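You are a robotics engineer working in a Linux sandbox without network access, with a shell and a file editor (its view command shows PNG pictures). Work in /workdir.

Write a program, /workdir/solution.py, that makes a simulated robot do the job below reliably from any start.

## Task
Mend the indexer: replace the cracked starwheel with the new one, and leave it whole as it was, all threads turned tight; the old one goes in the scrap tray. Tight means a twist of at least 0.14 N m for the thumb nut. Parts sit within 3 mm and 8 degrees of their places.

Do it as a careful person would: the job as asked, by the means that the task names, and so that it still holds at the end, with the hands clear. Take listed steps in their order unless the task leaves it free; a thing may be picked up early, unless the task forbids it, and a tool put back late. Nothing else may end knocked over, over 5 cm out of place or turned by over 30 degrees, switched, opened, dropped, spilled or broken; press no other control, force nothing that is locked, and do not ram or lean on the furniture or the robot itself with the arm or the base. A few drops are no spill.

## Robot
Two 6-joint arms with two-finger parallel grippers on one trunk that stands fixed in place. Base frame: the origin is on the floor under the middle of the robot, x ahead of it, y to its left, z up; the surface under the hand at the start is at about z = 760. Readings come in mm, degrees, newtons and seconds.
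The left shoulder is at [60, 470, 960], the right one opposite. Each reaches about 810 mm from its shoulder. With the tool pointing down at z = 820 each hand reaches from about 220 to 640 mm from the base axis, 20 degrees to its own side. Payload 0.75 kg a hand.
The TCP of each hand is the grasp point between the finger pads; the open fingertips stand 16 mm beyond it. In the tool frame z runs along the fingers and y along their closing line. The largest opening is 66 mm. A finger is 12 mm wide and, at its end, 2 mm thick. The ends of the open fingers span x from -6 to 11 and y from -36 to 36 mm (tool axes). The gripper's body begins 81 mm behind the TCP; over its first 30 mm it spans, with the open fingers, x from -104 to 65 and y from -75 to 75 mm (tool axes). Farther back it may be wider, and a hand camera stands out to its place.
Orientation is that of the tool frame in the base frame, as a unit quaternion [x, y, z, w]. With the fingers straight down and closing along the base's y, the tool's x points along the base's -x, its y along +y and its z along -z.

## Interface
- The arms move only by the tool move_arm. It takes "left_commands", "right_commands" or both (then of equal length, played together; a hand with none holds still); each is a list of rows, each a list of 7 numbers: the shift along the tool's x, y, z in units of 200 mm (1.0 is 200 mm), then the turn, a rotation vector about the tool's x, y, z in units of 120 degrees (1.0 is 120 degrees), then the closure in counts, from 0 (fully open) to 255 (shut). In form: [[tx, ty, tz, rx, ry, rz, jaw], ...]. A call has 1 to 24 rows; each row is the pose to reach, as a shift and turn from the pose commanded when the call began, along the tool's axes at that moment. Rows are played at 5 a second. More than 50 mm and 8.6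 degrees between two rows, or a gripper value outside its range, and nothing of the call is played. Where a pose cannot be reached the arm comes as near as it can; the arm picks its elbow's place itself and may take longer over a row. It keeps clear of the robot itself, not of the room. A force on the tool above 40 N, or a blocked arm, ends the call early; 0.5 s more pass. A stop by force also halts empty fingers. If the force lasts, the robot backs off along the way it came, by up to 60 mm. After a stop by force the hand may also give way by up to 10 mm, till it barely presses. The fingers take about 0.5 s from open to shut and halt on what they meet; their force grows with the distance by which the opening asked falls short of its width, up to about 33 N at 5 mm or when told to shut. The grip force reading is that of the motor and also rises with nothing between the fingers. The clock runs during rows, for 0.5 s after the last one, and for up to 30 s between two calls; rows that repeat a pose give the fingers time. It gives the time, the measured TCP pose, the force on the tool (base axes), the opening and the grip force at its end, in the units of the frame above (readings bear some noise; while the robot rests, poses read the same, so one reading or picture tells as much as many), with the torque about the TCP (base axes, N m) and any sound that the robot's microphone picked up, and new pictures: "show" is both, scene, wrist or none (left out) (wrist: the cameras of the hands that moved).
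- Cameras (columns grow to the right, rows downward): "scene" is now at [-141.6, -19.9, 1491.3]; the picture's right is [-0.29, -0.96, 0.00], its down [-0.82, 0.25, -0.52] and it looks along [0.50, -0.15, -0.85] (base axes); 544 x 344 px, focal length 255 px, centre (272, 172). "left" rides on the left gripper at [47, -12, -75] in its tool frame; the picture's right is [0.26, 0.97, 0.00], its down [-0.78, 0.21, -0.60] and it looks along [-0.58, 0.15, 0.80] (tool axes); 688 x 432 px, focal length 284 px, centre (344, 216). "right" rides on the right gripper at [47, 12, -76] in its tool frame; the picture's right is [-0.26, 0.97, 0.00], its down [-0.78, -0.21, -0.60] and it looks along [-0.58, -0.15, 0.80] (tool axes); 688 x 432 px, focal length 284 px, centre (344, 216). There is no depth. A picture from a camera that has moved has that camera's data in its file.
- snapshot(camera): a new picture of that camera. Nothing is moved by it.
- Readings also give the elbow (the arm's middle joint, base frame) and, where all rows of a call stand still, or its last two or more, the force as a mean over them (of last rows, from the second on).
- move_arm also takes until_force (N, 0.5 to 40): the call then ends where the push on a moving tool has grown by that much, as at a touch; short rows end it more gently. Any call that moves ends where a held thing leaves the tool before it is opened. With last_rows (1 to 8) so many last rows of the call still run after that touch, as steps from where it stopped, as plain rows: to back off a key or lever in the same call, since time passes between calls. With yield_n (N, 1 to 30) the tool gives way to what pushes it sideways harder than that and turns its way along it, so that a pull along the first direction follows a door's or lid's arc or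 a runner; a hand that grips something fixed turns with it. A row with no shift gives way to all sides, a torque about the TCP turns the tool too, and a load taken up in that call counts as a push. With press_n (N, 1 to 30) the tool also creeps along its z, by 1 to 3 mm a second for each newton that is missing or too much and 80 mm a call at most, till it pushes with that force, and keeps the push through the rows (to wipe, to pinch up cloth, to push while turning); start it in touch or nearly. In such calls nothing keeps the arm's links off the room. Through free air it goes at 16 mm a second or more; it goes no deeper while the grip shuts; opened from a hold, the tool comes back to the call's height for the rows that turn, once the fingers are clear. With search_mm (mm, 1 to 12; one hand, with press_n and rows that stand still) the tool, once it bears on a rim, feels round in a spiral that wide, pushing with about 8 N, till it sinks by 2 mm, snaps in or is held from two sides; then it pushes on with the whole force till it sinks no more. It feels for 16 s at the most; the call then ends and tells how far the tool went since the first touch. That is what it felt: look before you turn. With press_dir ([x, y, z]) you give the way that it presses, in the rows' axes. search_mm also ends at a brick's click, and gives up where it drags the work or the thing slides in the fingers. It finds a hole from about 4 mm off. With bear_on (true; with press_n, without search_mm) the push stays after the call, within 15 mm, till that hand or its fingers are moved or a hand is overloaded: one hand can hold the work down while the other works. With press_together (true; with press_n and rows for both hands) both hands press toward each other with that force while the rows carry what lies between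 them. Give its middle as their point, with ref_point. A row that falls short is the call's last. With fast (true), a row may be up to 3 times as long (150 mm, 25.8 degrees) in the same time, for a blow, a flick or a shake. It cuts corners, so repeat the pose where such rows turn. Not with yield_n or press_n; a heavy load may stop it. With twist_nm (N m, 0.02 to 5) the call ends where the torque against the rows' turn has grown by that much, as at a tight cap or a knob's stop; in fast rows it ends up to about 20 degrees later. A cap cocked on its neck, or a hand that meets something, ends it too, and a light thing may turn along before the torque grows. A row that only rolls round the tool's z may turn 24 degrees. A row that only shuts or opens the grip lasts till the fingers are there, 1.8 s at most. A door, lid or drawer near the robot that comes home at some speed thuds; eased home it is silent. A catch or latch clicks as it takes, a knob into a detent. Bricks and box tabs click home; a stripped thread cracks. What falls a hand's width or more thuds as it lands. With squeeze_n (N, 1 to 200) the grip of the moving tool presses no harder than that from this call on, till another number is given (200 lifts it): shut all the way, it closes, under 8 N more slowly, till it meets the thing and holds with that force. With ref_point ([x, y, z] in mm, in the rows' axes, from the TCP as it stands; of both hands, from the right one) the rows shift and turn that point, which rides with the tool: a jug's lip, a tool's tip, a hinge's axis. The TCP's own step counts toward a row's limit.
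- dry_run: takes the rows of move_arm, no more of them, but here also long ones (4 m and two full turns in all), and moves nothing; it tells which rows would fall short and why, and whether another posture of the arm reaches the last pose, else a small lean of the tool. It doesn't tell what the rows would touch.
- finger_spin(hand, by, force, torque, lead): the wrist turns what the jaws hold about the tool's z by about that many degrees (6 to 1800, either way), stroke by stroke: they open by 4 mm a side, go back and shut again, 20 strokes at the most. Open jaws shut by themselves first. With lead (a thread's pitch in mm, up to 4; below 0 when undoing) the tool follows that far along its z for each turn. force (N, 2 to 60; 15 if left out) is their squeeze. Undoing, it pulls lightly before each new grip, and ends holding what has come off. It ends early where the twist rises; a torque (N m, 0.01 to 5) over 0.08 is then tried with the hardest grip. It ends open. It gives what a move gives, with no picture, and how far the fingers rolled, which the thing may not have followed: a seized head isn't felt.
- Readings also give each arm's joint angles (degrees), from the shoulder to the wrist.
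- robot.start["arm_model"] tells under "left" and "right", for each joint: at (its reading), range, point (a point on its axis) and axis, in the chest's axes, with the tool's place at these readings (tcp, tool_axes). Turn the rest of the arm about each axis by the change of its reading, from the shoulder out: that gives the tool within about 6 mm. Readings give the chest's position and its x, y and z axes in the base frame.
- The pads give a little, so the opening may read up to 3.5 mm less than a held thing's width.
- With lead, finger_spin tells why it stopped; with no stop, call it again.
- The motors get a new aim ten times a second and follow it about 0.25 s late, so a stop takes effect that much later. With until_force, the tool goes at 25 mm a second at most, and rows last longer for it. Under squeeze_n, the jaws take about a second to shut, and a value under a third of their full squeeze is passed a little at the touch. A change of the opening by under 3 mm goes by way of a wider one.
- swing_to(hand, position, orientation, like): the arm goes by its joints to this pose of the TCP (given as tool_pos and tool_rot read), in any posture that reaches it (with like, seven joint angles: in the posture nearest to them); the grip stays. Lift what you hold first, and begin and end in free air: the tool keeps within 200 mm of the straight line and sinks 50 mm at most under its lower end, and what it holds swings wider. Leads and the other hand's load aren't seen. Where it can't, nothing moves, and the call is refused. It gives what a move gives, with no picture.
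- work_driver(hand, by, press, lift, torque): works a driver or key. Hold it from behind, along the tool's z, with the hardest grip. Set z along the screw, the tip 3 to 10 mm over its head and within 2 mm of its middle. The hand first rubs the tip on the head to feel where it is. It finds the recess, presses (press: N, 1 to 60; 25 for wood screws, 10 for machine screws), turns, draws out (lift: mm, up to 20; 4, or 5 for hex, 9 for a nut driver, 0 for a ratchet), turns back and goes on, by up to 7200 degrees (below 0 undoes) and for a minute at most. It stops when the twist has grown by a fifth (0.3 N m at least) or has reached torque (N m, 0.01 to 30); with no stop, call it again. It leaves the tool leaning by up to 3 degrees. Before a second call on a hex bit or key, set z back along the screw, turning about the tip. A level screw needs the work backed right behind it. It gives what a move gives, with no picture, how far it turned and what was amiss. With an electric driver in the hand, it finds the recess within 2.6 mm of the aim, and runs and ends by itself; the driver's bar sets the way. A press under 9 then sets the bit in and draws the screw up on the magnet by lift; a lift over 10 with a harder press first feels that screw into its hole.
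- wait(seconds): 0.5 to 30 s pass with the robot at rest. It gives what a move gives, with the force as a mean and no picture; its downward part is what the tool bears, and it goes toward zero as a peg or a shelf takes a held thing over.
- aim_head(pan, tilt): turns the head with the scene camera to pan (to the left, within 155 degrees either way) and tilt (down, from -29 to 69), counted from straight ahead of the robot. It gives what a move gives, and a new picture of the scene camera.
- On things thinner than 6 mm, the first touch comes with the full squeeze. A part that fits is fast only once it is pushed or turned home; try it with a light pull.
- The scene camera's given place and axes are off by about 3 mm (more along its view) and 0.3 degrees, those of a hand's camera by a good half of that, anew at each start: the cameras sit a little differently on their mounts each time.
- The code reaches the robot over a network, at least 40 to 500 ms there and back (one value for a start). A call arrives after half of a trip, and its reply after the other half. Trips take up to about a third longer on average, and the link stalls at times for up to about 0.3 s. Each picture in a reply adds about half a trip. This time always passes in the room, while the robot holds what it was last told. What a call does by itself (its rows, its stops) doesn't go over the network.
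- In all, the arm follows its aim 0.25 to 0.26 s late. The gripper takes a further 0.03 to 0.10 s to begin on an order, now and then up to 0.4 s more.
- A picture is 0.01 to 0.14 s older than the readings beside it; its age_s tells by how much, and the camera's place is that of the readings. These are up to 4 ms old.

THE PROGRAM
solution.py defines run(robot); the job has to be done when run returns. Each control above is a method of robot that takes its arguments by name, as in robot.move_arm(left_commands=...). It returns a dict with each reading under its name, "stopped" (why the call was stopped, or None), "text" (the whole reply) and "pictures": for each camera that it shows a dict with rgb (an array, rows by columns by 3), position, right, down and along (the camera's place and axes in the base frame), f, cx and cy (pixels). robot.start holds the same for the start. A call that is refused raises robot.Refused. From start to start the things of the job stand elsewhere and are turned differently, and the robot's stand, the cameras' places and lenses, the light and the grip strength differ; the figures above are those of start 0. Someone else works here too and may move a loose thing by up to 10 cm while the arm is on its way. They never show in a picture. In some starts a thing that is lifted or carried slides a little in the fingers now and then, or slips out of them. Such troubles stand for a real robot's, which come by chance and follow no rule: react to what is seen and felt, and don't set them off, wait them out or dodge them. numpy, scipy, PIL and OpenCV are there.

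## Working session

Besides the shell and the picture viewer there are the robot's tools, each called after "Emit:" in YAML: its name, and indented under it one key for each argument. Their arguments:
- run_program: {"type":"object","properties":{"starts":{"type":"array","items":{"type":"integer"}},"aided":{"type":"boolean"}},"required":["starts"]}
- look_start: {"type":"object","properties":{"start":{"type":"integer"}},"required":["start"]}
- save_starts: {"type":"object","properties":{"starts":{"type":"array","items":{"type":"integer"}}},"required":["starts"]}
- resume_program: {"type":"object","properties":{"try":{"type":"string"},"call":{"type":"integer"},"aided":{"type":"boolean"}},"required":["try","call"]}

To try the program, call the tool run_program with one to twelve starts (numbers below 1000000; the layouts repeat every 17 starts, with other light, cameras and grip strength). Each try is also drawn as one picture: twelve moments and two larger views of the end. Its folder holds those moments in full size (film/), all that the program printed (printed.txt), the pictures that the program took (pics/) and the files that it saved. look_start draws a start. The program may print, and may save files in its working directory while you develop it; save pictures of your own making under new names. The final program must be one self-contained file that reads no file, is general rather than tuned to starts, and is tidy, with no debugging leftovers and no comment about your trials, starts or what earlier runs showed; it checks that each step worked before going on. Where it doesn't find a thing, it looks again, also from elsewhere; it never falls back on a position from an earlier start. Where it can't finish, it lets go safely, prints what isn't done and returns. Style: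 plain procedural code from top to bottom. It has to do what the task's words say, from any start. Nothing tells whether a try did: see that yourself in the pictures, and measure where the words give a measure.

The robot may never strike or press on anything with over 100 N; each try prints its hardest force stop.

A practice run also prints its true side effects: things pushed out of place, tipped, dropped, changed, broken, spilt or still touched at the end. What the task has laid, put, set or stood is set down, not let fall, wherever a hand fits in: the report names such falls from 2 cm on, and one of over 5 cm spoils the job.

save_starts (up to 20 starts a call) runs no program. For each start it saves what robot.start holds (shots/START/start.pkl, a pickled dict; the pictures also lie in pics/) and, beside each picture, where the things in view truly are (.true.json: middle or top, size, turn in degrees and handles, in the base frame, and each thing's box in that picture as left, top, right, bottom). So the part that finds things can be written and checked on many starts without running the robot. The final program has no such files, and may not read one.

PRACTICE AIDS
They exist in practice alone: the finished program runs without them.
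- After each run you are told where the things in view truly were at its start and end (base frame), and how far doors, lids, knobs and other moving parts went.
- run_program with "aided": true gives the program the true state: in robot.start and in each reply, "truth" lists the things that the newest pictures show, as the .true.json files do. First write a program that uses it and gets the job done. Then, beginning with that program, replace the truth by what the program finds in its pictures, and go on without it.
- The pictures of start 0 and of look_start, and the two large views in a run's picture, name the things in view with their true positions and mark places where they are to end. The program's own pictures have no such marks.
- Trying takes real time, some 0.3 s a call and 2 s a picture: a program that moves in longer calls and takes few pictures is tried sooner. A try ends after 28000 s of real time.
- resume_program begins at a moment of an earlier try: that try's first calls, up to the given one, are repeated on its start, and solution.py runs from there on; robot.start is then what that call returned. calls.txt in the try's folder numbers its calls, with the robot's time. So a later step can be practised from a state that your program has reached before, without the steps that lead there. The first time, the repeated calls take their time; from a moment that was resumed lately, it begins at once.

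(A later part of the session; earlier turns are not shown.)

```bash
cd /workdir/src; cat p1*.py p2*.py
```

```text
"""Replaces the cracked starwheel of a Geneva indexer.

Lengths are in mm and angles in degrees. Poses are upright 4 x 4 matrices: a part's pose lies in the middle of its
underside, the indexer's on the table under its post, a hand's at the TCP. The arms' readings are off by some
millimetres and degrees. Each hand therefore measures its own error against the indexer, whenever it sees it.
"""
import cv2
import numpy as np
from numpy.linalg import inv, norm
from scipy.spatial.transform import Rotation


# ---------------------------------------------------------------- poses

def pose(position, rotation):
    T = np.eye(4)
    T[:3, :3], T[:3, 3] = rotation, position
    return T


def shift(x=0., y=0., z=0.):
    return pose([x, y, z], np.eye(3))


def nudge(v):
    """The pose of a shift and a rotation vector."""
    return pose(v[:3], Rotation.from_rotvec(v[3:], degrees=True).as_matrix())


def turn(angle):
    return nudge([0, 0, 0, 0, 0, angle])


def tilt(angle):
    """A turn that leans the z axis toward x."""
    return nudge([0, 0, 0, 0, angle, 0])


def offset(A, B):
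    """The shift and rotation vector from A to B, in A's axes."""
    D = inv(A) @ B
    return np.r_[D[:3, 3], Rotation.from_matrix(D[:3, :3]).as_rotvec(degrees=True)]


def difference(A, B):
    """The shift and rotation vector from A to B, in the base's axes."""
    return (offset(A, B).reshape(2, 3) @ A[:3, :3].T).ravel()


def amend(T, v):
    """The pose, shifted and turned about its own origin by a difference."""
    return pose(T[:3, 3] + v[:3], nudge(v)[:3, :3] @ T[:3, :3])


def apply(T, points):
    return np.asarray(points) @ T[:3, :3].T + T[:3, 3]


def apart(A, B):
    return norm(A[:2, 3] - B[:2, 3])


def yaw(T):
    return np.degrees(np.arctan2(T[1, 0], T[0, 0]))


def lean(T):
    return np.degrees(np.arccos(np.clip(T[2, 2], -1, 1)))


# ---------------------------------------------------------------- the things, as sets of upright prisms

def arc(x, y, radius, start=0, end=360):
    a = np.radians(np.linspace(start, end, int(abs(end - start) / 4) + 2))
    return np.c_[x + radius * np.cos(a), y + radius * np.sin(a)]


def rectangle(x0, x1, y0, y1):
    return np.array([[x0, y0], [x1, y0], [x1, y1], [x0, y1]], float)


def rounded_rectangle(x, y, radius):
    corners = rectangle(radius - x, x - radius, radius - y, y - radius)
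    return np.vstack([arc(*corner, radius, 90 * k + 180, 90 * k + 270) for k, corner in enumerate(corners)])


def corner_angle(a, b, opposite):
    return np.degrees(np.arccos((a * a + b * b - opposite * opposite) / (2 * a * b)))


def prism(outline, bottom, top, gap=1.5, hollow=False):
    """A prism over a counter-clockwise outline, sampled every gap. Hollow ones (bores, labels) hide nothing."""
    ring = np.vstack([outline, outline[:1]])
    ring = ring[np.r_[True, norm(np.diff(ring, axis=0), axis=1) > 1e-6]]
    steps = np.diff(ring, axis=0)
    tangents = steps / norm(steps, axis=1, keepdims=True)
    along = np.r_[0, np.cumsum(norm(steps, axis=1))]
    s = np.arange(gap / 2, along[-1], gap)
    k = np.searchsorted(along, s) - 1
    origin = outline.min(0) - 1
    inside = np.zeros(((outline.max(0) + 1 - origin) * 4).astype(int)[::-1] + 1, np.uint8)
    cv2.fillPoly(inside, [np.round((outline - origin) * 64).astype(np.int32)], 1, shift=4)
    return dict(corners=ring[:-1], sides=tangents, points=ring[k] + tangents[k] * (s - along[k])[:, None],
                tangents=tangents[k], bottom=bottom, top=top, hollow=hollow, origin=origin,
                inside=cv2.erode(inside, np.ones((5, 5), np.uint8)) > 0)


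def star_outline(tip=39.6, slot=3.5, root=14.9, hollow=28.55, centres=56):
    span = corner_angle(centres, hollow, tip)
    mouth = np.sqrt(tip ** 2 - slot ** 2)
    notch = np.array([[mouth, -slot], [root, -slot], [root, slot], [mouth, slot]]) @ turn(45)[:2, :2].T
    quarter = np.vstack([arc(centres, 0, hollow, 180 + span, 180 - span), notch])
    return np.vstack([quarter @ turn(a)[:2, :2].T for a in (0, 90, 180, 270)])


def fluted_outline(radius=12.5, depth=.9, flutes=14):
    a = np.linspace(0, 2 * np.pi, 6 * flutes, endpoint=False)
    return np.c_[np.cos(a), np.sin(a)] * np.c_[radius - depth * np.abs(np.sin(a * flutes / 2))]


def driver_outline(radius=27.9, relief=40.3, centres=56):
    a, b = corner_angle(centres, radius, relief), corner_angle(centres, relief, radius)
    return np.vstack([arc(0, -centres, radius, a - 90, 270 - a), arc(0, -2 * centres, relief, 90 + b, 90 - b)])


TABLE_Z = 760
PLATE = (-67.9, 55.6, -126.7, 62.7)
STUD_TOP = 75.5
TRAY_FLOOR = 4
FRAME = [prism(rectangle(*PLATE), 0, 18.6, 2.5),
         prism(rectangle(-65.6, -54.4, -43.6, 45.3), 0, 18.8, 2.5, hollow=True),
         prism(driver_outline(), 29.4, 38.8),
         prism(arc(18.9, -56, 5.8), 38.8, 61.4),
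         prism(arc(0, 0, 9.7), 18.6, 31),
         prism(arc(0, 0, 3.9), 31, 63.5),
         prism(arc(0, 0, 2.9), 63.5, STUD_TOP)]
WHEEL = [prism(star_outline(), 0, 7.8), prism(arc(0, 0, 11.8), 7.8, 20), prism(arc(0, 0, 4.2), 0, 20, hollow=True)]
COLLAR = [prism(arc(0, 0, 14.9), 0, 12), prism(arc(0, 0, 4.5), 0, 12, hollow=True)]
NUT = [prism(fluted_outline(), 4.5, 14, .7), prism(arc(0, 0, 6.3), 0, 4.5, 1),
       prism(arc(0, 0, 4.1), 0, 1, .6, hollow=True), prism(arc(0, 0, 3.2), 7, 14, .6, hollow=True)]
TRAY = [prism(rounded_rectangle(57.5, 62.5, 7), 20.5, 22, 2.5)]

# period: the turn after which it looks the same (0 if round); seat: its height on the post;
# grip: the TCP's height over its underside; width: the opening when it is held
THINGS = {
    'thumb nut': dict(model=NUT, colour='yellow', radius=12.5, height=14, period=25.71, seat=64, grip=20, width=23.5),
    'collar': dict(model=COLLAR, colour='blue', radius=15, height=12, period=0, seat=51, grip=19, width=29),
    'old wheel': dict(model=WHEEL, colour='yellow', radius=40, height=20, period=90, seat=31, grip=27, width=23),
    'new wheel': dict(model=WHEEL, colour='yellow', radius=40, height=20, period=90, seat=31, grip=27, width=23),
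    'scrap tray': dict(model=TRAY, colour='red', radius=65, height=22, period=180),
}


def raised(model, height):
    return [dict(s, bottom=s['bottom'] + height, top=s['top'] + height) for s in model]


def assembly(names):
    """The indexer with these parts on its post."""
    return FRAME + [s for name in names for s in raised(THINGS[name]['model'], THINGS[name]['seat'])]


# ---------------------------------------------------------------- pictures

FLIP = pose([0, 0, 0], np.diag([-1., 1, -1]))       # between a hand's upright axes and its tool's axes
RAY_STEPS = np.array([1, 2, 3, 4.5, 6, 8, 10, 12, 15, 18, 21, 24, 28, 32, 36, 41, 46, 52, 58])

# One finger in the tool's axes, y counted from its pad: two convex hulls, and three edges that the camera sees.
FINGER_HULLS = [
    np.array([[9, 0, 17.5], [9, 2, 17.5], [-2, 0, 17.5], [-2, 2, 17.5], [-19, 7, -58], [-19, 30, -58], [21, 5, -37],
              [15, 27, -40], [-19, 0, -30]]),
    np.array([[x, y, z] for y in (6, 32)
              for x, z in ((20, -37), (25, -41), (27, -47), (26, -53), (20, -58), (-19, -66), (-19, -58))])]
FINGER_EDGES = [([7.5, .1, 16.6], [1, 0, 16.4], 8), ([8.34, 4.51, 14], [14.23, 15.7, -14], 20),
                ([-2.57, .3, 14], [-18.23, 4.56, -30], 24)]


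def camera_pose(picture):
    axes = np.array([picture['right'], picture['down'], picture['along']]).T
    return pose(picture['position'], Rotation.from_matrix(axes).as_matrix())


def make_view(picture, camera):
    red, green, blue = picture['rgb'].astype(np.float32).transpose(2, 0, 1)
    return dict(rgb=picture['rgb'], camera=camera, inverse=inv(camera), f=picture['f'],
                centre=np.array([picture['cx'], picture['cy']]) - .5, free=np.ones(red.shape, bool),
                features=np.dstack([(red + green + blue) / 3, red - green, (red + green) / 2 - blue]))


def project(view, points):
    q = apply(view['inverse'], points)
    return view['f'] * q[:, :2] / np.maximum(q[:, 2:], 1) + view['centre']


def mask_fingers(view, tool, width):
    free = view['free'].astype(np.uint8)
    for side in (-1, 1):
        for hull in FINGER_HULLS:
            pixels = project(view, apply(tool, (hull + [0, width / 2, 0]) * [1, side, 1]))
            cv2.fillConvexPoly(free, cv2.convexHull(np.clip(pixels, -5000, 5000).astype(np.int32)), 0)
    view['free'] = cv2.erode(free, np.ones((7, 7), np.uint8)) > 0


def in_sight(view, pixels):
    i = np.round(pixels).astype(int)
    ok = (i >= 0).all(1) & (i < view['free'].shape[::-1]).all(1)
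    ok[ok] = view['free'][i[ok, 1], i[ok, 0]]
    return ok


def hidden(model, points, eye):
    rays = (eye - points) / norm(eye - points, axis=1, keepdims=True)
    probes = points[:, None] + RAY_STEPS[:, None] * rays[:, None]
    hit = np.zeros(probes.shape[:2], bool)
    for s in model:
        if not s['hollow']:
            near = (probes[..., 2] > s['bottom'] + .1) & (probes[..., 2] < s['top'] - .1)
            i = ((probes[near][:, :2] - s['origin']) * 4 + .5).astype(int)
            i = i.clip(0, np.array(s['inside'].shape[::-1]) - 1)
            hit[near] |= s['inside'][i[:, 1], i[:, 0]]
    return hit.any(1)


def faces_eye(points, tangents, eye):
    return tangents[:, 1] * (eye[0] - points[:, 0]) > tangents[:, 0] * (eye[1] - points[:, 1])


def prism_edges(s, eye):
    """Points and directions of a prism's rims and silhouette, as far as they face the eye."""
    front = faces_eye(s['points'], s['tangents'], eye) & (not s['hollow'])
    rims = (front | (eye[2] > s['top']), s['top']), (front | (eye[2] < s['bottom']), s['bottom'])
    points = [np.insert(s['points'][seen], 2, z, axis=1) for seen, z in rims]
    directions = [np.insert(s['tangents'][seen], 2, 0, axis=1) for seen, _ in rims]
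    front = faces_eye(s['corners'], s['sides'], eye) & (not s['hollow'])
    heights = np.arange(s['bottom'] + 1, s['top'] - .5, 1.5)
    for corner in s['corners'][front != np.roll(front, 1)]:
        points.append(np.c_[np.tile(corner, (len(heights), 1)), heights])
        directions.append(np.tile([0., 0, 1], (len(heights), 1)))
    return np.vstack(points), np.vstack(directions)


def visible_edges(view, model, T, others=()):
    """The model's edges that neither it nor the others, given as (model, pose), hide."""
    eye = apply(inv(T), view['camera'][:3, 3])
    points, directions = map(np.vstack, zip(*[prism_edges(s, eye) for s in model]))
    for other, U in [(model, T), *others]:
        keep = ~hidden(other, apply(inv(U) @ T, points), apply(inv(U) @ T, eye))
        points, directions = points[keep], directions[keep]
    return points, directions


def pixels_and_normals(view, T, points, directions):
    pixels = project(view, apply(T, points))
    along = project(view, apply(T, points + .1 * directions)) - pixels
    along /= norm(along, axis=1, keepdims=True) + 1e-9
    return pixels, along[:, ::-1] * [-1, 1]


def nearest_edges(view, pixels, normals, reach):
    """The distance along each normal to the likeliest edge in the picture, and its strength from 0 to 1."""
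    d = np.arange(-reach - 1.5, reach + 1.51, .5)
    profile = 0
    for side in (-1.2, 0, 1.2):
        at = pixels[:, None] + d[:, None] * normals[:, None] + side * normals[:, None, ::-1] * [1, -1]
        profile += cv2.remap(view['features'], at.astype(np.float32), None, cv2.INTER_LINEAR,
                             borderMode=cv2.BORDER_REPLICATE) / 3
    slope = norm(profile[:, 4:] - profile[:, :-4], axis=2)
    mid, d = slope[:, 1:-1], d[3:-3]
    strength = np.where((mid >= slope[:, :-2]) & (mid > slope[:, 2:]), mid ** 2 / (mid ** 2 + 20 ** 2), 0)
    k = np.argmax(strength * mid ** .25 * np.exp(-(d / reach) ** 2), axis=1)
    i = np.arange(len(k))
    a, b, c = slope[i, k], slope[i, k + 1], slope[i, k + 2]
    return d[k] + np.clip(.25 * (a - c) / np.minimum(a - 2 * b + c, -1e-6), -.25, .25), strength[i, k]


def fit_edges(view, T, points, directions, expected, spread, reach):
    """One round of pulling a pose onto the picture's edges. Gives it with the share of edges that agree."""
    pixels, normals = pixels_and_normals(view, T, points, directions)
    ok = in_sight(view, pixels)
    if ok.sum() < 25:
        return T, 0.
    points, pixels, normals = points[ok], pixels[ok], normals[ok]
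    miss, strength = nearest_edges(view, pixels, normals, reach)
    jacobian = np.stack([((project(view, apply(T @ nudge(.01 * e), points)) - pixels) * normals).sum(1) * 100
                         for e in np.eye(6)], 1)
    stiffness = np.diag(1 / np.square(spread))
    pull = stiffness @ offset(T, expected)
    step = np.zeros(6)
    for _ in range(6):
        weighted = jacobian.T * .3 * strength / (1 + (4 * (miss - jacobian @ step) / reach) ** 2) ** 2
        step = np.linalg.solve(weighted @ jacobian + stiffness, weighted @ miss + pull)
    return T @ nudge(step), np.mean((np.abs(miss - jacobian @ step) < 1) & (strength > .25))


def fit(view, model, T, spread, others=()):
    """The model's pose in the picture, within about spread of T, and the quality of the match from 0 to 1."""
    expected, quality = T, 0.
    for reach in (8, 6, 5, 4, 3, 2, 2):
        T, quality = fit_edges(view, T, *visible_edges(view, model, T, others), expected, spread, reach)
    return T, quality


def edge_maps(view):
    """For each of eight directions, how near each pixel is to an edge that faces that way."""
    if 'maps' not in view:
        smooth = cv2.GaussianBlur(view['features'], (0, 0), 1)
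        gx, gy = cv2.Sobel(smooth, -1, 1, 0) / 4, cv2.Sobel(smooth, -1, 0, 1) / 4
        xx, yy, xy = (gx * gx).sum(2), (gy * gy).sum(2), (gx * gy).sum(2)
        maps = []
        for a in np.arange(8) * np.pi / 4:
            m = np.clip(((xx - yy) * np.cos(a) + 2 * xy * np.sin(a)) / (xx + yy + 25 ** 2), 0, 1) ** 2
            m = cv2.GaussianBlur(cv2.dilate(m.astype(np.float32), np.ones((3, 3))), (0, 0), 1.3)
            maps.append(np.pad(np.where(view['free'], m, .2), 1, constant_values=.2))
        view['maps'] = np.array(maps)
    return view['maps']


def match(view, model, guesses, reach, spread, others=()):
    """Slides each guessed pose about on its level, by up to reach pixels, then fits the best three."""
    maps = edge_maps(view)
    grid = np.arange(-reach, reach + 1, 2)
    found = []
    for T in guesses:
        points, directions = visible_edges(view, model, T, others)
        if len(points) < 25:
            continue
        few = slice(None, None, len(points) // 300 + 1)
        pixels, normals = pixels_and_normals(view, T, points[few], directions[few])
        k = np.round(np.arctan2(normals[:, 1], normals[:, 0]) * 8 / np.pi).astype(int) % 8
        i = np.round(pixels).astype(int) + 1
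        u, v = np.clip(i[:, :1] + grid, 0, maps.shape[2] - 1), np.clip(i[:, 1:] + grid, 0, maps.shape[1] - 1)
        score = maps[k[:, None, None], v[:, :, None], u[:, None, :]].mean(0)
        row, column = np.unravel_index(score.argmax(), score.shape)
        middle = apply(T, points.mean(0))
        pixel = project(view, [middle])[0] + grid[[column, row]]
        ray = view['camera'][:3, :3] @ [*(pixel - view['centre']), view['f']]
        way = view['camera'][:3, 3] - middle
        found.append((score.max(), shift(*(way - ray * way[2] / ray[2])) @ T))
    found.sort(key=lambda f: -f[0])
    fits = [fit(view, model, T, spread, others) for _, T in found[:3]]
    return max(fits, key=lambda f: f[1], default=(guesses[0], 0.))


def match_leaning(view, model, T, quality, others=()):
    """Tries whether a thing that matches poorly at T leans. Gives the pose and quality that hold."""
    tilts = [(0, 0)] + [(size * np.cos(a), size * np.sin(a)) for size in (7, 15) for a in np.arange(8) * np.pi / 4]
    guesses, spread = [T @ nudge([0, 0, z, *tilt, 0]) for tilt in tilts for z in (-5, 0, 5)], [6, 6, 6, 4, 4, 4]
    U, better = fit(view, model, match(view, model, guesses, 10, spread, others)[0], spread, others)
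    return (U, better) if better > quality + .12 else (T, quality)


def blobs(view, colour, radius, height):
    """Upright poses on the table under patches of this colour and about this radius, the clearest first."""
    red, green, blue = view['rgb'].astype(np.float32).transpose(2, 0, 1)
    excess = dict(red=red - np.maximum(green, blue), yellow=np.minimum(red, green) - blue,
                  blue=blue - np.maximum(red, green))[colour]
    tint = np.clip(excess / (view['rgb'].max(2) + np.float32(30)), 0, .4) * view['free']
    x, y = np.mgrid[140:660:2., -520:520:2.]
    pixels = project(view, np.c_[x.ravel(), y.ravel(), np.full(x.size, TABLE_Z + height)])
    plan = cv2.remap(tint, pixels.reshape(*x.shape, 2).clip(-9, 9999).astype(np.float32), None, cv2.INTER_LINEAR)
    score = cv2.GaussianBlur(plan, (0, 0), radius / 4) - cv2.GaussianBlur(plan, (0, 0), radius / 2)
    peaks = np.argwhere((score == cv2.dilate(score, np.ones((int(radius), int(radius))))) & (score > .02))
    return [shift(x[i, j], y[i, j], TABLE_Z) for i, j in sorted(peaks, key=lambda p: -score[p[0], p[1]])]


def camera_mount(picture, tool, width):
    """Where a hand's camera really sits on its tool, from the fingers in its picture."""
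    view = make_view(picture, camera_pose(picture))
    points, directions = [], []
    for a, b, count in FINGER_EDGES:
        for side in (-1, 1):
            line = (np.linspace(a, b, count) + [0, width / 2, 0]) * [1, side, 1]
            points.append(line)
            directions.append(np.gradient(line, axis=0))
    T = tool
    for reach in (14, 12, 10, 8, 6, 4, 3, 2, 2):
        T, _ = fit_edges(view, T, np.vstack(points), np.vstack(directions), tool, [3, 3, 3, .02, .02, .02], reach)
    return inv(T) @ view['camera']
```

```bash
cd /workdir/src; cat p3.py p4.py
```

```text
# ---------------------------------------------------------------- arms

HANDS = ('left', 'right')
JOINTS = [0, 1, 3, 4, 5, 6]
STICTION = np.array([.22, .78, .25, .06, .05, .2])      # how far each joint's aim runs ahead before it moves
WRIST = 200                                             # from the TCP up to the wrist's centre
REACH = 594                                             # from a shoulder, with the fingers down
ROW_UNITS = np.array([200, 200, 200, 120, 120, 120])


def call(rig, control, **arguments):
    reply = getattr(rig['robot'], control)(**arguments)
    rig['now'] = {**rig['now'], **reply}
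    return reply


def read_pose(rig, hand):
    now = rig['now']
    return pose(now[hand + '_tool_pos'], Rotation.from_quat(now[hand + '_tool_rot']).as_matrix()) @ FLIP


def hand_pose(rig, hand):
    return amend(read_pose(rig, hand), rig[hand]['error'])


def as_read(rig, hand, H):
    """What the hand reads when it is at this pose."""
    return amend(H, -rig[hand]['error'])


def opening(rig, hand):
    return rig['now'][hand + '_grip_width']


def forward(arm, angles):
    """The hand's pose at these joint angles, and how it moves with each of them."""
    T, axes = arm['chest'], []
    for joint, angle in zip(JOINTS, angles):
        axis, point = (np.array(arm['model'][key][joint]) for key in ('axis', 'point'))
        axis /= norm(axis)
        axes.append((T[:3, :3] @ axis, apply(T, point)))
        R = Rotation.from_rotvec(axis * (angle - arm['model']['at'][joint]), degrees=True).as_matrix()
        T = T @ pose(point - R @ point, R)
    T = T @ pose(arm['model']['tcp'], Rotation.from_matrix(np.transpose(arm['model']['tool_axes'])).as_matrix()) @ FLIP
    return T, np.array([[*np.radians(np.cross(axis, T[:3, 3] - point)), *axis] for axis, point in axes]).T


def joint_step(jacobian, wanted, weights, costs):
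    return np.linalg.lstsq(np.vstack([jacobian * np.c_[weights], np.diag(costs)]), np.r_[wanted * weights, np.zeros(6)],
                           rcond=None)[0]


def joint_angles(rig, hand):
    """The rounded joint readings, refined by the reading of the hand's pose."""
    angles = np.array(rig['now'][hand + '_joint angles'])[JOINTS]
    T, jacobian = forward(rig[hand], angles)
    return angles + joint_step(jacobian, difference(T, read_pose(rig, hand)), np.repeat([7, 17], 3), np.full(6, 25))


def solve(arm, goal, angles):
    for _ in range(40):
        T, jacobian = forward(arm, angles)
        wanted = difference(T, goal)
        if np.abs(wanted).max() < .01:
            break
        step = joint_step(jacobian, wanted, np.ones(6), np.full(6, .01))
        angles = angles + step / max(1, np.abs(step).max() / 5)
        angles[2] = max(angles[2], 6)
    return angles


def play(rig, hand, aims, **options):
    """Sends the arm through these joint aims."""
    arm = rig[hand]
    for first in range(0, len(aims), 24):
        start = forward(arm, arm['aim'])[0] @ FLIP
        batch = aims[first:first + 24]
        rows = [[*(offset(start, forward(arm, aim)[0] @ FLIP) / ROW_UNITS).tolist(), arm['jaw']] for aim in batch]
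        stopped = call(rig, 'move_arm', **{hand + '_commands': rows}, **options)['stopped']
        arm['aim'] = batch[-1]
        if stopped:
            arm['aim'] = joint_angles(rig, hand)
            return False
    return True


def blocked(rig, hand, goal):
    """Whether something holds the hand up, above its goal."""
    return hand_pose(rig, hand)[2, 3] > goal[2, 3] + 1.5 and rig['now'][hand + '_contact_force'][2] > 5.5


def move(rig, hand, goal, step=25, touching=False):
    """Moves in a straight line, leading each joint by its stiction. Gives what is still missing."""
    H = hand_pose(rig, hand)
    if apart(H, goal) > 120:            # the arm sags as it reaches out, so long ways go in parts
        move(rig, hand, amend(H, difference(H, goal) * (1 - 80 / apart(H, goal))), step)
        if rig['now']['stopped']:
            return difference(hand_pose(rig, hand), goal)
    arm, angles = rig[hand], joint_angles(rig, hand)
    start, way = forward(arm, angles)[0], offset(read_pose(rig, hand), as_read(rig, hand, goal))
    lead = np.clip(arm['aim'] - angles, -STICTION, STICTION)
    count = int(max(norm(way[:3]) / step, norm(way[3:]) / 6.5)) + 1
    aims = []
    for k in range(1, count + 1):
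        before, angles = angles, solve(arm, start @ nudge(way * k / count), angles)
        lead = lead + (STICTION * np.sign(angles - before) - lead) * np.minimum(np.abs(angles - before) / .08, 1)
        aims.append(angles + lead)
    if play(rig, hand, aims + aims[-1:]) and not touching and not blocked(rig, hand, goal):
        arm['aim'] = joint_angles(rig, hand) + lead
    return difference(hand_pose(rig, hand), goal)


def trim(rig, hand, goal):
    """Takes out a small error, mostly with the wrist, whose joints hardly stick."""
    arm, angles = rig[hand], joint_angles(rig, hand)
    miss = difference(read_pose(rig, hand), as_read(rig, hand, goal))
    step = joint_step(forward(arm, angles)[1], miss, np.array([1, 1, .6, 1, 1, 1.5]), [4, 5, 1.5, 1.5, 1.5, .5])
    lead = np.clip(arm['aim'] - angles, -STICTION, STICTION)
    lead += (STICTION * np.sign(step) - lead) * np.minimum(np.abs(step) / .15, 1)
    if play(rig, hand, [angles + .8 * step + lead]):
        angles = joint_angles(rig, hand)
        arm['aim'] = angles + np.clip(arm['aim'] - angles, -STICTION, STICTION)
    return difference(hand_pose(rig, hand), goal)


def settle(rig, hand, goal, tolerance=1., step=25):
    """Moves through free air and corrects until the hand is within the tolerance, or nearly. False if it is not."""
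    for attempt in range(11):
        miss = difference(hand_pose(rig, hand), goal)
        error = max(norm(miss[:2]), abs(miss[2]) - .6, norm(miss[3:]) - .3)
        if error < tolerance + .15 * attempt or attempt == 10 or attempt and blocked(rig, hand, goal):
            return error < tolerance + 2
        if error > 3:
            move(rig, hand, goal, step)
        else:
            trim(rig, hand, goal)


def set_jaws(rig, hand, width, **options):
    rig[hand]['jaw'] = round(255 * (1 - width / 66))
    play(rig, hand, [rig[hand]['aim']] * 3, **options)


def roll(rig, hand, angle, rate=20, **options):
    """Turns the hand about its fingers, counter-clockwise from above."""
    count = int(np.ceil(abs(angle) / rate))
    rows = [[0, 0, 0, 0, 0, -angle * k / count / 120, rig[hand]['jaw']] for k in range(1, count + 1)]
    angles = joint_angles(rig, hand)
    call(rig, 'move_arm', **{hand + '_commands': rows}, **options)
    rig[hand]['aim'] = rig[hand]['aim'] + (joint_angles(rig, hand) - angles) * [0, 0, 0, 0, 0, 1]


def look(rig, hand):
    tool = hand_pose(rig, hand) @ FLIP
    view = make_view(call(rig, 'snapshot', camera=hand)['pictures'][hand], tool @ rig[hand]['mount'])
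    mask_fingers(view, tool, opening(rig, hand))
    return view


def set_up(robot):
    start = robot.start
    rig = dict(robot=robot, now=start, on_post=['old wheel', 'collar', 'thumb nut'], places={}, fallen=set())
    chest = pose(start['chest position'], np.transpose(start['chest axes']))
    for hand in HANDS:
        model = start['arm_model'][hand]
        mount = camera_mount(start['pictures'][hand], read_pose(rig, hand) @ FLIP, opening(rig, hand))
        rig[hand] = dict(model=model, chest=chest, shoulder=chest @ shift(*model['point'][1]), mount=mount,
                         error=np.zeros(6), jaw=0, holds=None)
        rig[hand]['aim'] = joint_angles(rig, hand)
    return rig


def distance(rig, hand, T):
    return apart(rig[hand]['shoulder'], T)


def nearest_hand(rig, T):
    return min(HANDS, key=lambda hand: distance(rig, hand, T))


def in_reach(rig, hand, T):
    """Whether this hand reaches a place with ease, or at least better than the other one."""
    return distance(rig, hand, T) < REACH - 8 or hand == nearest_hand(rig, T)


def drawn_in(rig, hand, H):
    """The pose, drawn in toward the shoulder as far as the arm needs."""
    out = apply(as_read(rig, hand, H), [0, 0, WRIST]) - rig[hand]['shoulder'][:3, 3]
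    limit = np.sqrt((REACH + 6) ** 2 - out[2] ** 2)
    return shift(*out[:2] * min(0, limit / norm(out[:2]) - 1)) @ H


def fly(rig, hand, goal):
    """Moves the empty hand to a pose up high, clear of all that is on the table."""
    H = hand_pose(rig, hand)
    if H[2, 3] < TABLE_Z + 100 and apart(H, goal) > 15:
        move(rig, hand, drawn_in(rig, hand, shift(z=TABLE_Z + 112 - H[2, 3]) @ H), 15)
    move(rig, hand, drawn_in(rig, hand, goal))


def withdraw(rig, hand):
    x, y = rig[hand]['shoulder'][:2, 3]
    rest = shift(x + 170, .72 * y, TABLE_Z + 220)
    if norm(offset(hand_pose(rig, hand), rest)) > 30:
        fly(rig, hand, rest)


# ---------------------------------------------------------------- finding things
# rig['site'] is the indexer's pose; rig['places'] holds where each loose thing was last seen or let go.

def on_table(T):
    return shift(*T[:2, 3], TABLE_Z) @ turn(yaw(T))


def facing(T, angle, period=0):
    """Of the poses in which a thing looks the same, the one turned nearest to this angle."""
    return T @ turn(period * round((angle - yaw(T)) / period) if period else angle - yaw(T))


def turns(name):
    """All the ways in which a thing may be turned, in small steps."""
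    period = THINGS[name]['period']
    return np.arange(-period / 2, period / 2, 6) if period else [0]


def leeway(name):
    """How far a loose thing's pose may be from a guess. Only large things show their height and lean well."""
    radius = THINGS[name]['radius']
    return [10, 10, radius / 3.5, radius / 20, radius / 20, 5]


def overviews(rig):
    """Pictures of the table from the head, turned differently each time."""
    for hand in HANDS:
        withdraw(rig, hand)
    for pan, tilt in ((0, 52), (-22, 56), (22, 56)):
        picture = call(rig, 'aim_head', pan=pan, tilt=tilt)['pictures']['scene']
        yield make_view(picture, camera_pose(picture))


def survey_indexer(rig):
    """Finds the indexer by its red driver. Gives the picture that showed it."""
    for view in overviews(rig):
        found = [match(view, assembly(rig['on_post']), [T @ turn(a) @ shift(y=56) for a in (-8, 0, 8)], 4,
                       [10, 10, 1, .3, .3, 5]) for T in blobs(view, 'red', 28, 38)[:5]]
        T, quality = max(found, key=lambda f: f[1], default=(None, 0))
        note('survey indexer', quality, T)
        if quality > .72:
            rig['site'] = on_table(T)
            return view
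    raise RuntimeError('the indexer is nowhere to be seen')


def plate_gap(rig, T):
    """How far a place is from the indexer's plate; below zero on it."""
    x, y = offset(rig['site'], T)[:2]
    return max(PLATE[0] - x, x - PLATE[1], PLATE[2] - y, y - PLATE[3])


def look_alikes(rig, name):
    """The radius and the pose of each other thing that has this one's colour."""
    places = {**rig['places'], **{other: rig['site'] @ shift(z=THINGS[other]['seat']) for other in rig['on_post']}}
    return [(THINGS[other]['radius'], T) for other, T in places.items()
            if other != name and THINGS[other]['colour'] == THINGS[name]['colour']]


def may_be(rig, name, T):
    """Whether a loose thing can lie there: in reach, off the leaflet, and not where another thing is."""
    x, y = offset(rig['site'], T)[:2]
    if distance(rig, nearest_hand(rig, T), T) > REACH + 20 or x < -215 or x > -15 and y > 85:
        return False
    if name == 'scrap tray':
        return plate_gap(rig, T) > 30
    return all(apart(T, U) > 1.4 * min(radius, THINGS[name]['radius']) for radius, U in look_alikes(rig, name))


def candidates(rig, view, name):
    """Patches of a thing's colour and size that belong to no other thing, near where it was if that is known."""
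    thing, last, eye = THINGS[name], rig['places'].get(name), view['camera'][:3, 3]
    found = []
    for T in blobs(view, thing['colour'], thing['radius'], thing['height'] / 2):
        ray = (T[:3, 3] - eye) / norm(T[:3, 3] - eye)
        alone = all(norm(np.cross(ray, U[:3, 3] - eye)) > radius + 3 for radius, U in look_alikes(rig, name))
        if alone and may_be(rig, name, T) and (last is None or apart(T, last) < 220):
            found.append(T)
    return found


def survey(rig, name, views):
    """Finds a loose thing roughly, from the head."""
    for view in views:
        for T in candidates(rig, view, name)[:1]:
            guesses = [T @ turn(a) for a in turns(name)]
            T = match(view, THINGS[name]['model'], guesses, 4, [5, 5, 1, .3, .3, 5])[0]
            rig['places'][name] = on_table(T)
            note('survey', name, T, truth(rig, name))
            return True
    return False


def held(rig, hand):
    arm = rig[hand]
    return [(THINGS[arm['holds']]['model'], hand_pose(rig, hand) @ arm['hold'])] if arm['holds'] else []


def calibrate(rig, hand, view, seen):
    """Corrects the hand's pose and its picture by where it saw the indexer."""
    fix = rig['site'] @ inv(seen)
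    rig[hand]['error'] = difference(read_pose(rig, hand), fix @ hand_pose(rig, hand))
    view.update(camera=fix @ view['camera'], inverse=inv(fix @ view['camera']))


def sight_indexer(rig, hand):
    """Finds the indexer with this hand's camera, looking from several sides if need be."""
    model, spread = assembly(rig['on_post']), [20, 20, 20, 6, 6, 6]
    for x, y in ((-45, 0), (-90, -40), (-30, 20)):
        fly(rig, hand, rig['site'] @ shift(x, y, 150))
        view = look(rig, hand)
        guesses = [shift(z=z) @ rig['site'] @ turn(a) for a in (-6, -2, 2, 6) for z in (-12, 0, 12)]
        T, quality = fit(view, model, match(view, model, guesses, 44, spread)[0], spread)
        note('indexer', hand, quality, T)
        if quality > .62:
            calibrate(rig, hand, view, T)
            return
    raise RuntimeError(f'the {hand} hand cannot make out the indexer')


def middle(name):
    """From the pose of the nut or the collar to the middle of its rim."""
    return shift(z=THINGS[name]['height'] - 5)


def levels(rig, T):
    """The heights of the surfaces on which something may lie at this place: table, plate and wheel."""
    return (0, 18.6, 38.8) if plate_gap(rig, T) < 8 else (0,)


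def match_tipped(view, name, spots, slopes):
    """Matches the nut or the collar at one of these spots, tipped over any way by one of these angles."""
    thing, guesses = THINGS[name], []
    for slope in slopes:
        sin, cos = np.abs(tilt(slope)[::2, 2])
        for heading in np.linspace(0, 360, int(3 + 15 * sin), endpoint=False):
            lying = shift(z=thing['radius'] * sin + 5 * cos) @ turn(heading) @ tilt(slope) @ inv(middle(name))
            guesses += [spot @ lying for spot in spots]
    T = match(view, thing['model'], guesses, 12, [5, 5, 5, 5, 5, 5])[0]
    return match(view, thing['model'], [T @ turn(a) for a in turns(name)], 2, [3, 3, 3, 3, 3, 5])


def sight_fallen(rig, hand, name, expected):
    """The pose of a nut or collar that has fallen and may lie any way up, in one picture, or None."""
    thing, view, found = THINGS[name], look(rig, hand), []
    patches = [T for T in blobs(view, thing['colour'], thing['radius'], 7) if may_be(rig, name, T)]
    for patch in sorted(patches, key=lambda T: apart(T, expected))[:8]:
        ray = view['camera'][:3, 3] - patch[:3, 3]
        spots = [shift(*ray * z / ray[2]) @ patch for z in levels(rig, patch)]
        for slopes, bonus in (([0], 0), ([180], .1 if name == 'thumb nut' else -1), (range(30, 151, 20), -.05)):
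            T, quality = match_tipped(view, name, spots, slopes)
            note('   fallen', patch[:2, 3], quality, lean(T), T[:3, 3])
            if quality > .72 and may_be(rig, name, T) and in_sight(view, project(view, [T[:3, 3]]))[0]:
                found.append((quality + bonus, T))
        if any(score > .88 for score, _ in found):
            break
    return max(found, key=lambda f: f[0], default=(0, None))[1]


def sight(rig, hand, name, expected):
    """The pose of a loose thing in one picture of the hand's camera, or None."""
    thing, view = THINGS[name], look(rig, hand)
    for spot in [expected] + candidates(rig, view, name)[:3]:
        guesses = [spot @ shift(z=z) @ turn(a) for z in levels(rig, spot) for a in turns(name)]
        T, quality = match(view, thing['model'], guesses, 20 + int(thing['radius'] / 2), leeway(name), held(rig, hand))
        if .3 < quality < .7 and 'wheel' in name:
            T, quality = match_leaning(view, thing['model'], T, quality, held(rig, hand))
        note('sight', name, quality, T, truth(rig, name))
        if quality > .66 and may_be(rig, name, T):
            rig['places'][name] = on_table(T)
            return T
    return None


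def lookouts(rig, name):
    """Spots at which to look for a loose part, each with the side to look from.

    First comes the place where it was last seen, then each patch of its colour that the head sees."""
    last, patches = rig['places'][name], []
    for side in ((-10, 0), (-50, 60), (-50, -60), (40, -40)):
        yield last, side
    for view in overviews(rig):
        patches += [T for T in candidates(rig, view, name)[:3] if all(apart(T, U) > 25 for U in patches)]
    for T in patches:
        yield T, (-10, 0)


def locate(rig, hand, name):
    """The pose of a loose part, or None if it is at none of its lookouts."""
    for spot, side in lookouts(rig, name):
        fly(rig, hand, facing(shift(*side, 125) @ spot, 0))
        T = (sight_fallen if name in rig['fallen'] else sight)(rig, hand, name, spot)
        if T is not None and name in rig['fallen']:
            move(rig, hand, drawn_in(rig, hand, shift(*T[:3, 3] + [0, 0, 65])), 15)
            T = sight_fallen(rig, hand, name, T)
        if T is not None:
            rig['places'][name] = on_table(T)
            note('located', name, lean(T), T[:3, 3], truth(rig, name))
            return T
    return None


def track_held(rig, hand, view):
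    """Measures how the held part sits in the fingers."""
    arm, H, thing = rig[hand], hand_pose(rig, hand), THINGS[rig[hand]['holds']]
    guesses = [H @ arm['hold'] @ turn(a) for a in [0, *turns(arm['holds'])]]
    T, quality = match(view, thing['model'], guesses, 4, [3, 1, 3, .15, .15, 4])
    if quality < .75:
        T, quality = match_leaning(view, thing['model'], T, quality)
    note('held', quality, inv(H) @ T)
    if quality > .45:
        arm['hold'] = facing(inv(H) @ T, 0, thing['period'])
    x, _, z = arm['hold'][:3, 3]
    arm['square'] = quality > .45 and abs(x) < 5 and z + thing['grip'] > -4.5 and lean(arm['hold']) < 3.5


def track(rig, hand):
    """Measures the hand's error anew, close to the indexer, and the part that it holds."""
    view, model, spread = look(rig, hand), assembly(rig['on_post']), [4, 4, 4, 1.5, 1.5, 1.5]
    if rig[hand]['holds']:
        track_held(rig, hand, view)
    T, quality = fit(view, model, rig['site'], spread, held(rig, hand))
    if quality < .6:
        U, better = match(view, model, [rig['site'] @ shift(z=z) for z in (-5, 0, 5)], 16, spread, held(rig, hand))
        T, quality = (U, better) if better > quality + .08 else (T, quality)
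    if quality > .5:
        calibrate(rig, hand, view, T)
    note('site', quality, inv(rig['site']) @ T, rig[hand]['error'])
    return view


def sight_on_post(rig, hand, name):
    """The pose of a part that sits on the post, above the others, or None."""
    thing, site = THINGS[name], rig['site']
    if norm(offset(site @ shift(z=100), hand_pose(rig, hand))[:3]) > 25:
        fly(rig, hand, site @ shift(-10, 0, 115))
    view = track(rig, hand)
    below = [(assembly([other for other in rig['on_post'] if other != name]), site)]
    heights = [thing['seat']] + [z for z in (38.8, 63.5, 70) if z > thing['seat'] + 3]
    guesses = [site @ shift(z=z) @ turn(a) for z in heights for a in turns(name)]
    T, quality = match(view, thing['model'], guesses, 0, [.5, .5, 3, .3, .3, 4], below)
    note('on post', name, quality, inv(site) @ T, truth(rig, name))
    return facing(T, yaw(site), thing['period']) if quality > .5 else None


# ---------------------------------------------------------------- handling parts

def holding(rig, hand):
    arm = rig[hand]
    if arm['holds'] and abs(opening(rig, hand) - THINGS[arm['holds']]['width']) > 3:
        rig['fallen'] |= {arm['holds']} & {'thumb nut', 'collar'}
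        arm['holds'] = None
    return arm['holds'] is not None


def part_pose(rig, hand):
    return hand_pose(rig, hand) @ rig[hand]['hold']


def let_go(rig, hand):
    set_jaws(rig, hand, max(opening(rig, hand), 24) + 15)
    rig[hand]['holds'] = None
    move(rig, hand, drawn_in(rig, hand, shift(z=35) @ hand_pose(rig, hand)), 8)


def turning_spot(rig, hand, name):
    """A place with room to tilt the hand to the left and to the right."""
    return facing(free_spot(rig, name, [hand], 30), -90 if hand == 'left' else 90)


def grip_pose(rig, hand, name, T):
    """The hand's pose for a part: along its axis if it is upright, else across its rim."""
    if lean(T) < 20:
        return T @ shift(z=THINGS[name]['grip'])
    centre, spot = shift(*(T @ middle(name))[:3, 3]), turning_spot(rig, hand, name)
    if lean(T) < 160:
        return facing(centre @ turn(yaw(T @ tilt(-90))), yaw(spot) / 4, 180) @ shift(3, 0, 11)
    if apart(T, spot) < 25:
        return facing(centre, yaw(spot)) @ tilt(30) @ shift(3, 0, 16)
    return grip_turn(rig, name, centre) @ shift(z=15)


def grasp(rig, hand, name, T):
    """Lowers the open fingers round a part and shuts them. Backs off unless they have it."""
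    if settle(rig, hand, grip_pose(rig, hand, name, T), 1, 5):
        set_jaws(rig, hand, 0)
        hold = inv(hand_pose(rig, hand)) @ T
        hold[1, 3] = 0
        rig[hand].update(holds=name, hold=hold)
        note('grasp', name, opening(rig, hand), hold)
    if not holding(rig, hand):
        let_go(rig, hand)
    return holding(rig, hand)


def gaps(rig, name, T):
    """How far a place is from the edge of each other thing; below zero inside it."""
    return np.array([plate_gap(rig, T), apart(T, rig['site']) - 40, apart(T, rig['site'] @ shift(y=-56)) - 28] + [
        np.abs(offset(U, T)[:2]).max() - 62.5 if other == 'scrap tray' else apart(T, U) - THINGS[other]['radius']
        for other, U in rig['places'].items() if other != name])


def grip_turn(rig, name, T):
    """The part's pose, turned to where the fingers have room."""
    centre, span = facing(rig['places'][name], 0), THINGS[name]['radius'] + 11
    angle = -30 if 'wheel' in name else max((0, -30, -60, -90, 25), key=lambda a: min(
        12, *(np.abs(gaps(rig, name, centre @ turn(a) @ shift(y=y))).min() for y in (-span, span))))
    return facing(T, angle, THINGS[name]['period'])


def pick(rig, hand, name, T):
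    """Closes in on a loose part, making sure that it is still there, and takes it."""
    thing, T = THINGS[name], grip_turn(rig, name, T) if lean(T) < 20 else T
    set_jaws(rig, hand, thing['width'] + 18)
    for height, tolerance in ((50, 5), (17, 2)):
        settle(rig, hand, drawn_in(rig, hand, grip_pose(rig, hand, name, T) @ shift(z=height)), tolerance, 15)
        guesses = [shift(z=z) @ T @ turn(a) for z in (0, -5, 5) for a in turns(name)]
        T, quality = match(look(rig, hand), thing['model'], guesses, 14, leeway(name))
        note('closer', name, quality, T)
        if quality < .5:
            return False
    return grasp(rig, hand, name, T)


def carry(rig, hand, T, height):
    """Takes the held part to this height over T, no higher on the way than it has to be."""
    arm, start = rig[hand], part_pose(rig, hand)
    way = apply(inv(rig['site']), np.linspace(start[:3, 3], T[:3, 3], 40))
    by_post = (np.hypot(way[:, 0], way[:, 1] + 30) < THINGS[arm['holds']]['radius'] + 75).any()
    level = max(height, STUD_TOP + 14 if by_post else 42)
    lift = max(0, TABLE_Z + level - start[2, 3])
    for goal, step in ((shift(z=lift) @ start, 6), (T @ shift(z=level), 20), (T @ shift(z=height), 12)):
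        if norm(offset(part_pose(rig, hand), goal)) > 5:
            move(rig, hand, goal @ inv(arm['hold']), step)
        rig['places'][arm['holds']] = on_table(part_pose(rig, hand))
        if not holding(rig, hand):
            return False
    return True


def set_down(rig, hand, T):
    """Lowers the held part onto T until the surface bears it, and lets go."""
    name = rig[hand]['holds']
    if not carry(rig, hand, T, 14):
        return False
    for depth in range(0, 30, 4):
        goal = T @ shift(z=-depth) @ inv(rig[hand]['hold'])
        move(rig, hand, goal, 3, touching=True)
        if blocked(rig, hand, goal) or not holding(rig, hand):
            break
    rig['places'][name] = on_table(part_pose(rig, hand))
    let_go(rig, hand)
    note('put', name, depth, rig['places'][name], truth(rig, name))
    return True


def tip_upright(rig, hand):
    """Sets down a part that is held askew with the hand tilted, so that it tips toward upright."""
    arm, name = rig[hand], rig[hand]['holds']
    slope = np.degrees(np.arctan2(*arm['hold'][:3:2, 2]))
    centre, spot = shift(*(arm['hold'] @ middle(name))[:3, 3]), turning_spot(rig, hand, name)
    arm['hold'] = centre @ shift(z=-THINGS[name]['radius'])
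    if carry(rig, hand, spot, 42):
        if abs(slope) < 160:
            arm['hold'] = centre @ tilt(np.clip(slope, -33, 48)) @ shift(z=-THINGS[name]['radius'])
        note('tip', slope)
        set_down(rig, hand, spot)


def free_spot(rig, name, hands, room=0):
    """A clear place in front of the indexer that these hands reach; for one hand, well to its side."""
    radius = THINGS[name]['radius'] + room
    wish = np.mean([rig[hand]['shoulder'][1, 3] for hand in hands]) / 4

    def cost(T):
        too_far = max(distance(rig, hand, T) for hand in hands) - REACH + 15
        too_near = radius + 28 - min(gaps(rig, name, T @ shift(x=x)).min() for x in (0, -12))
        return 50 * max(0, too_far) + 20 * max(0, too_near) + abs(T[1, 3] - wish) + .2 * apart(rig['site'], T)

    spots = [rig['site'] @ shift(x, y) for x in np.arange(radius - 180, -85 - radius, 5) for y in range(-250, 251, 5)]
    return min(spots, key=cost)
```

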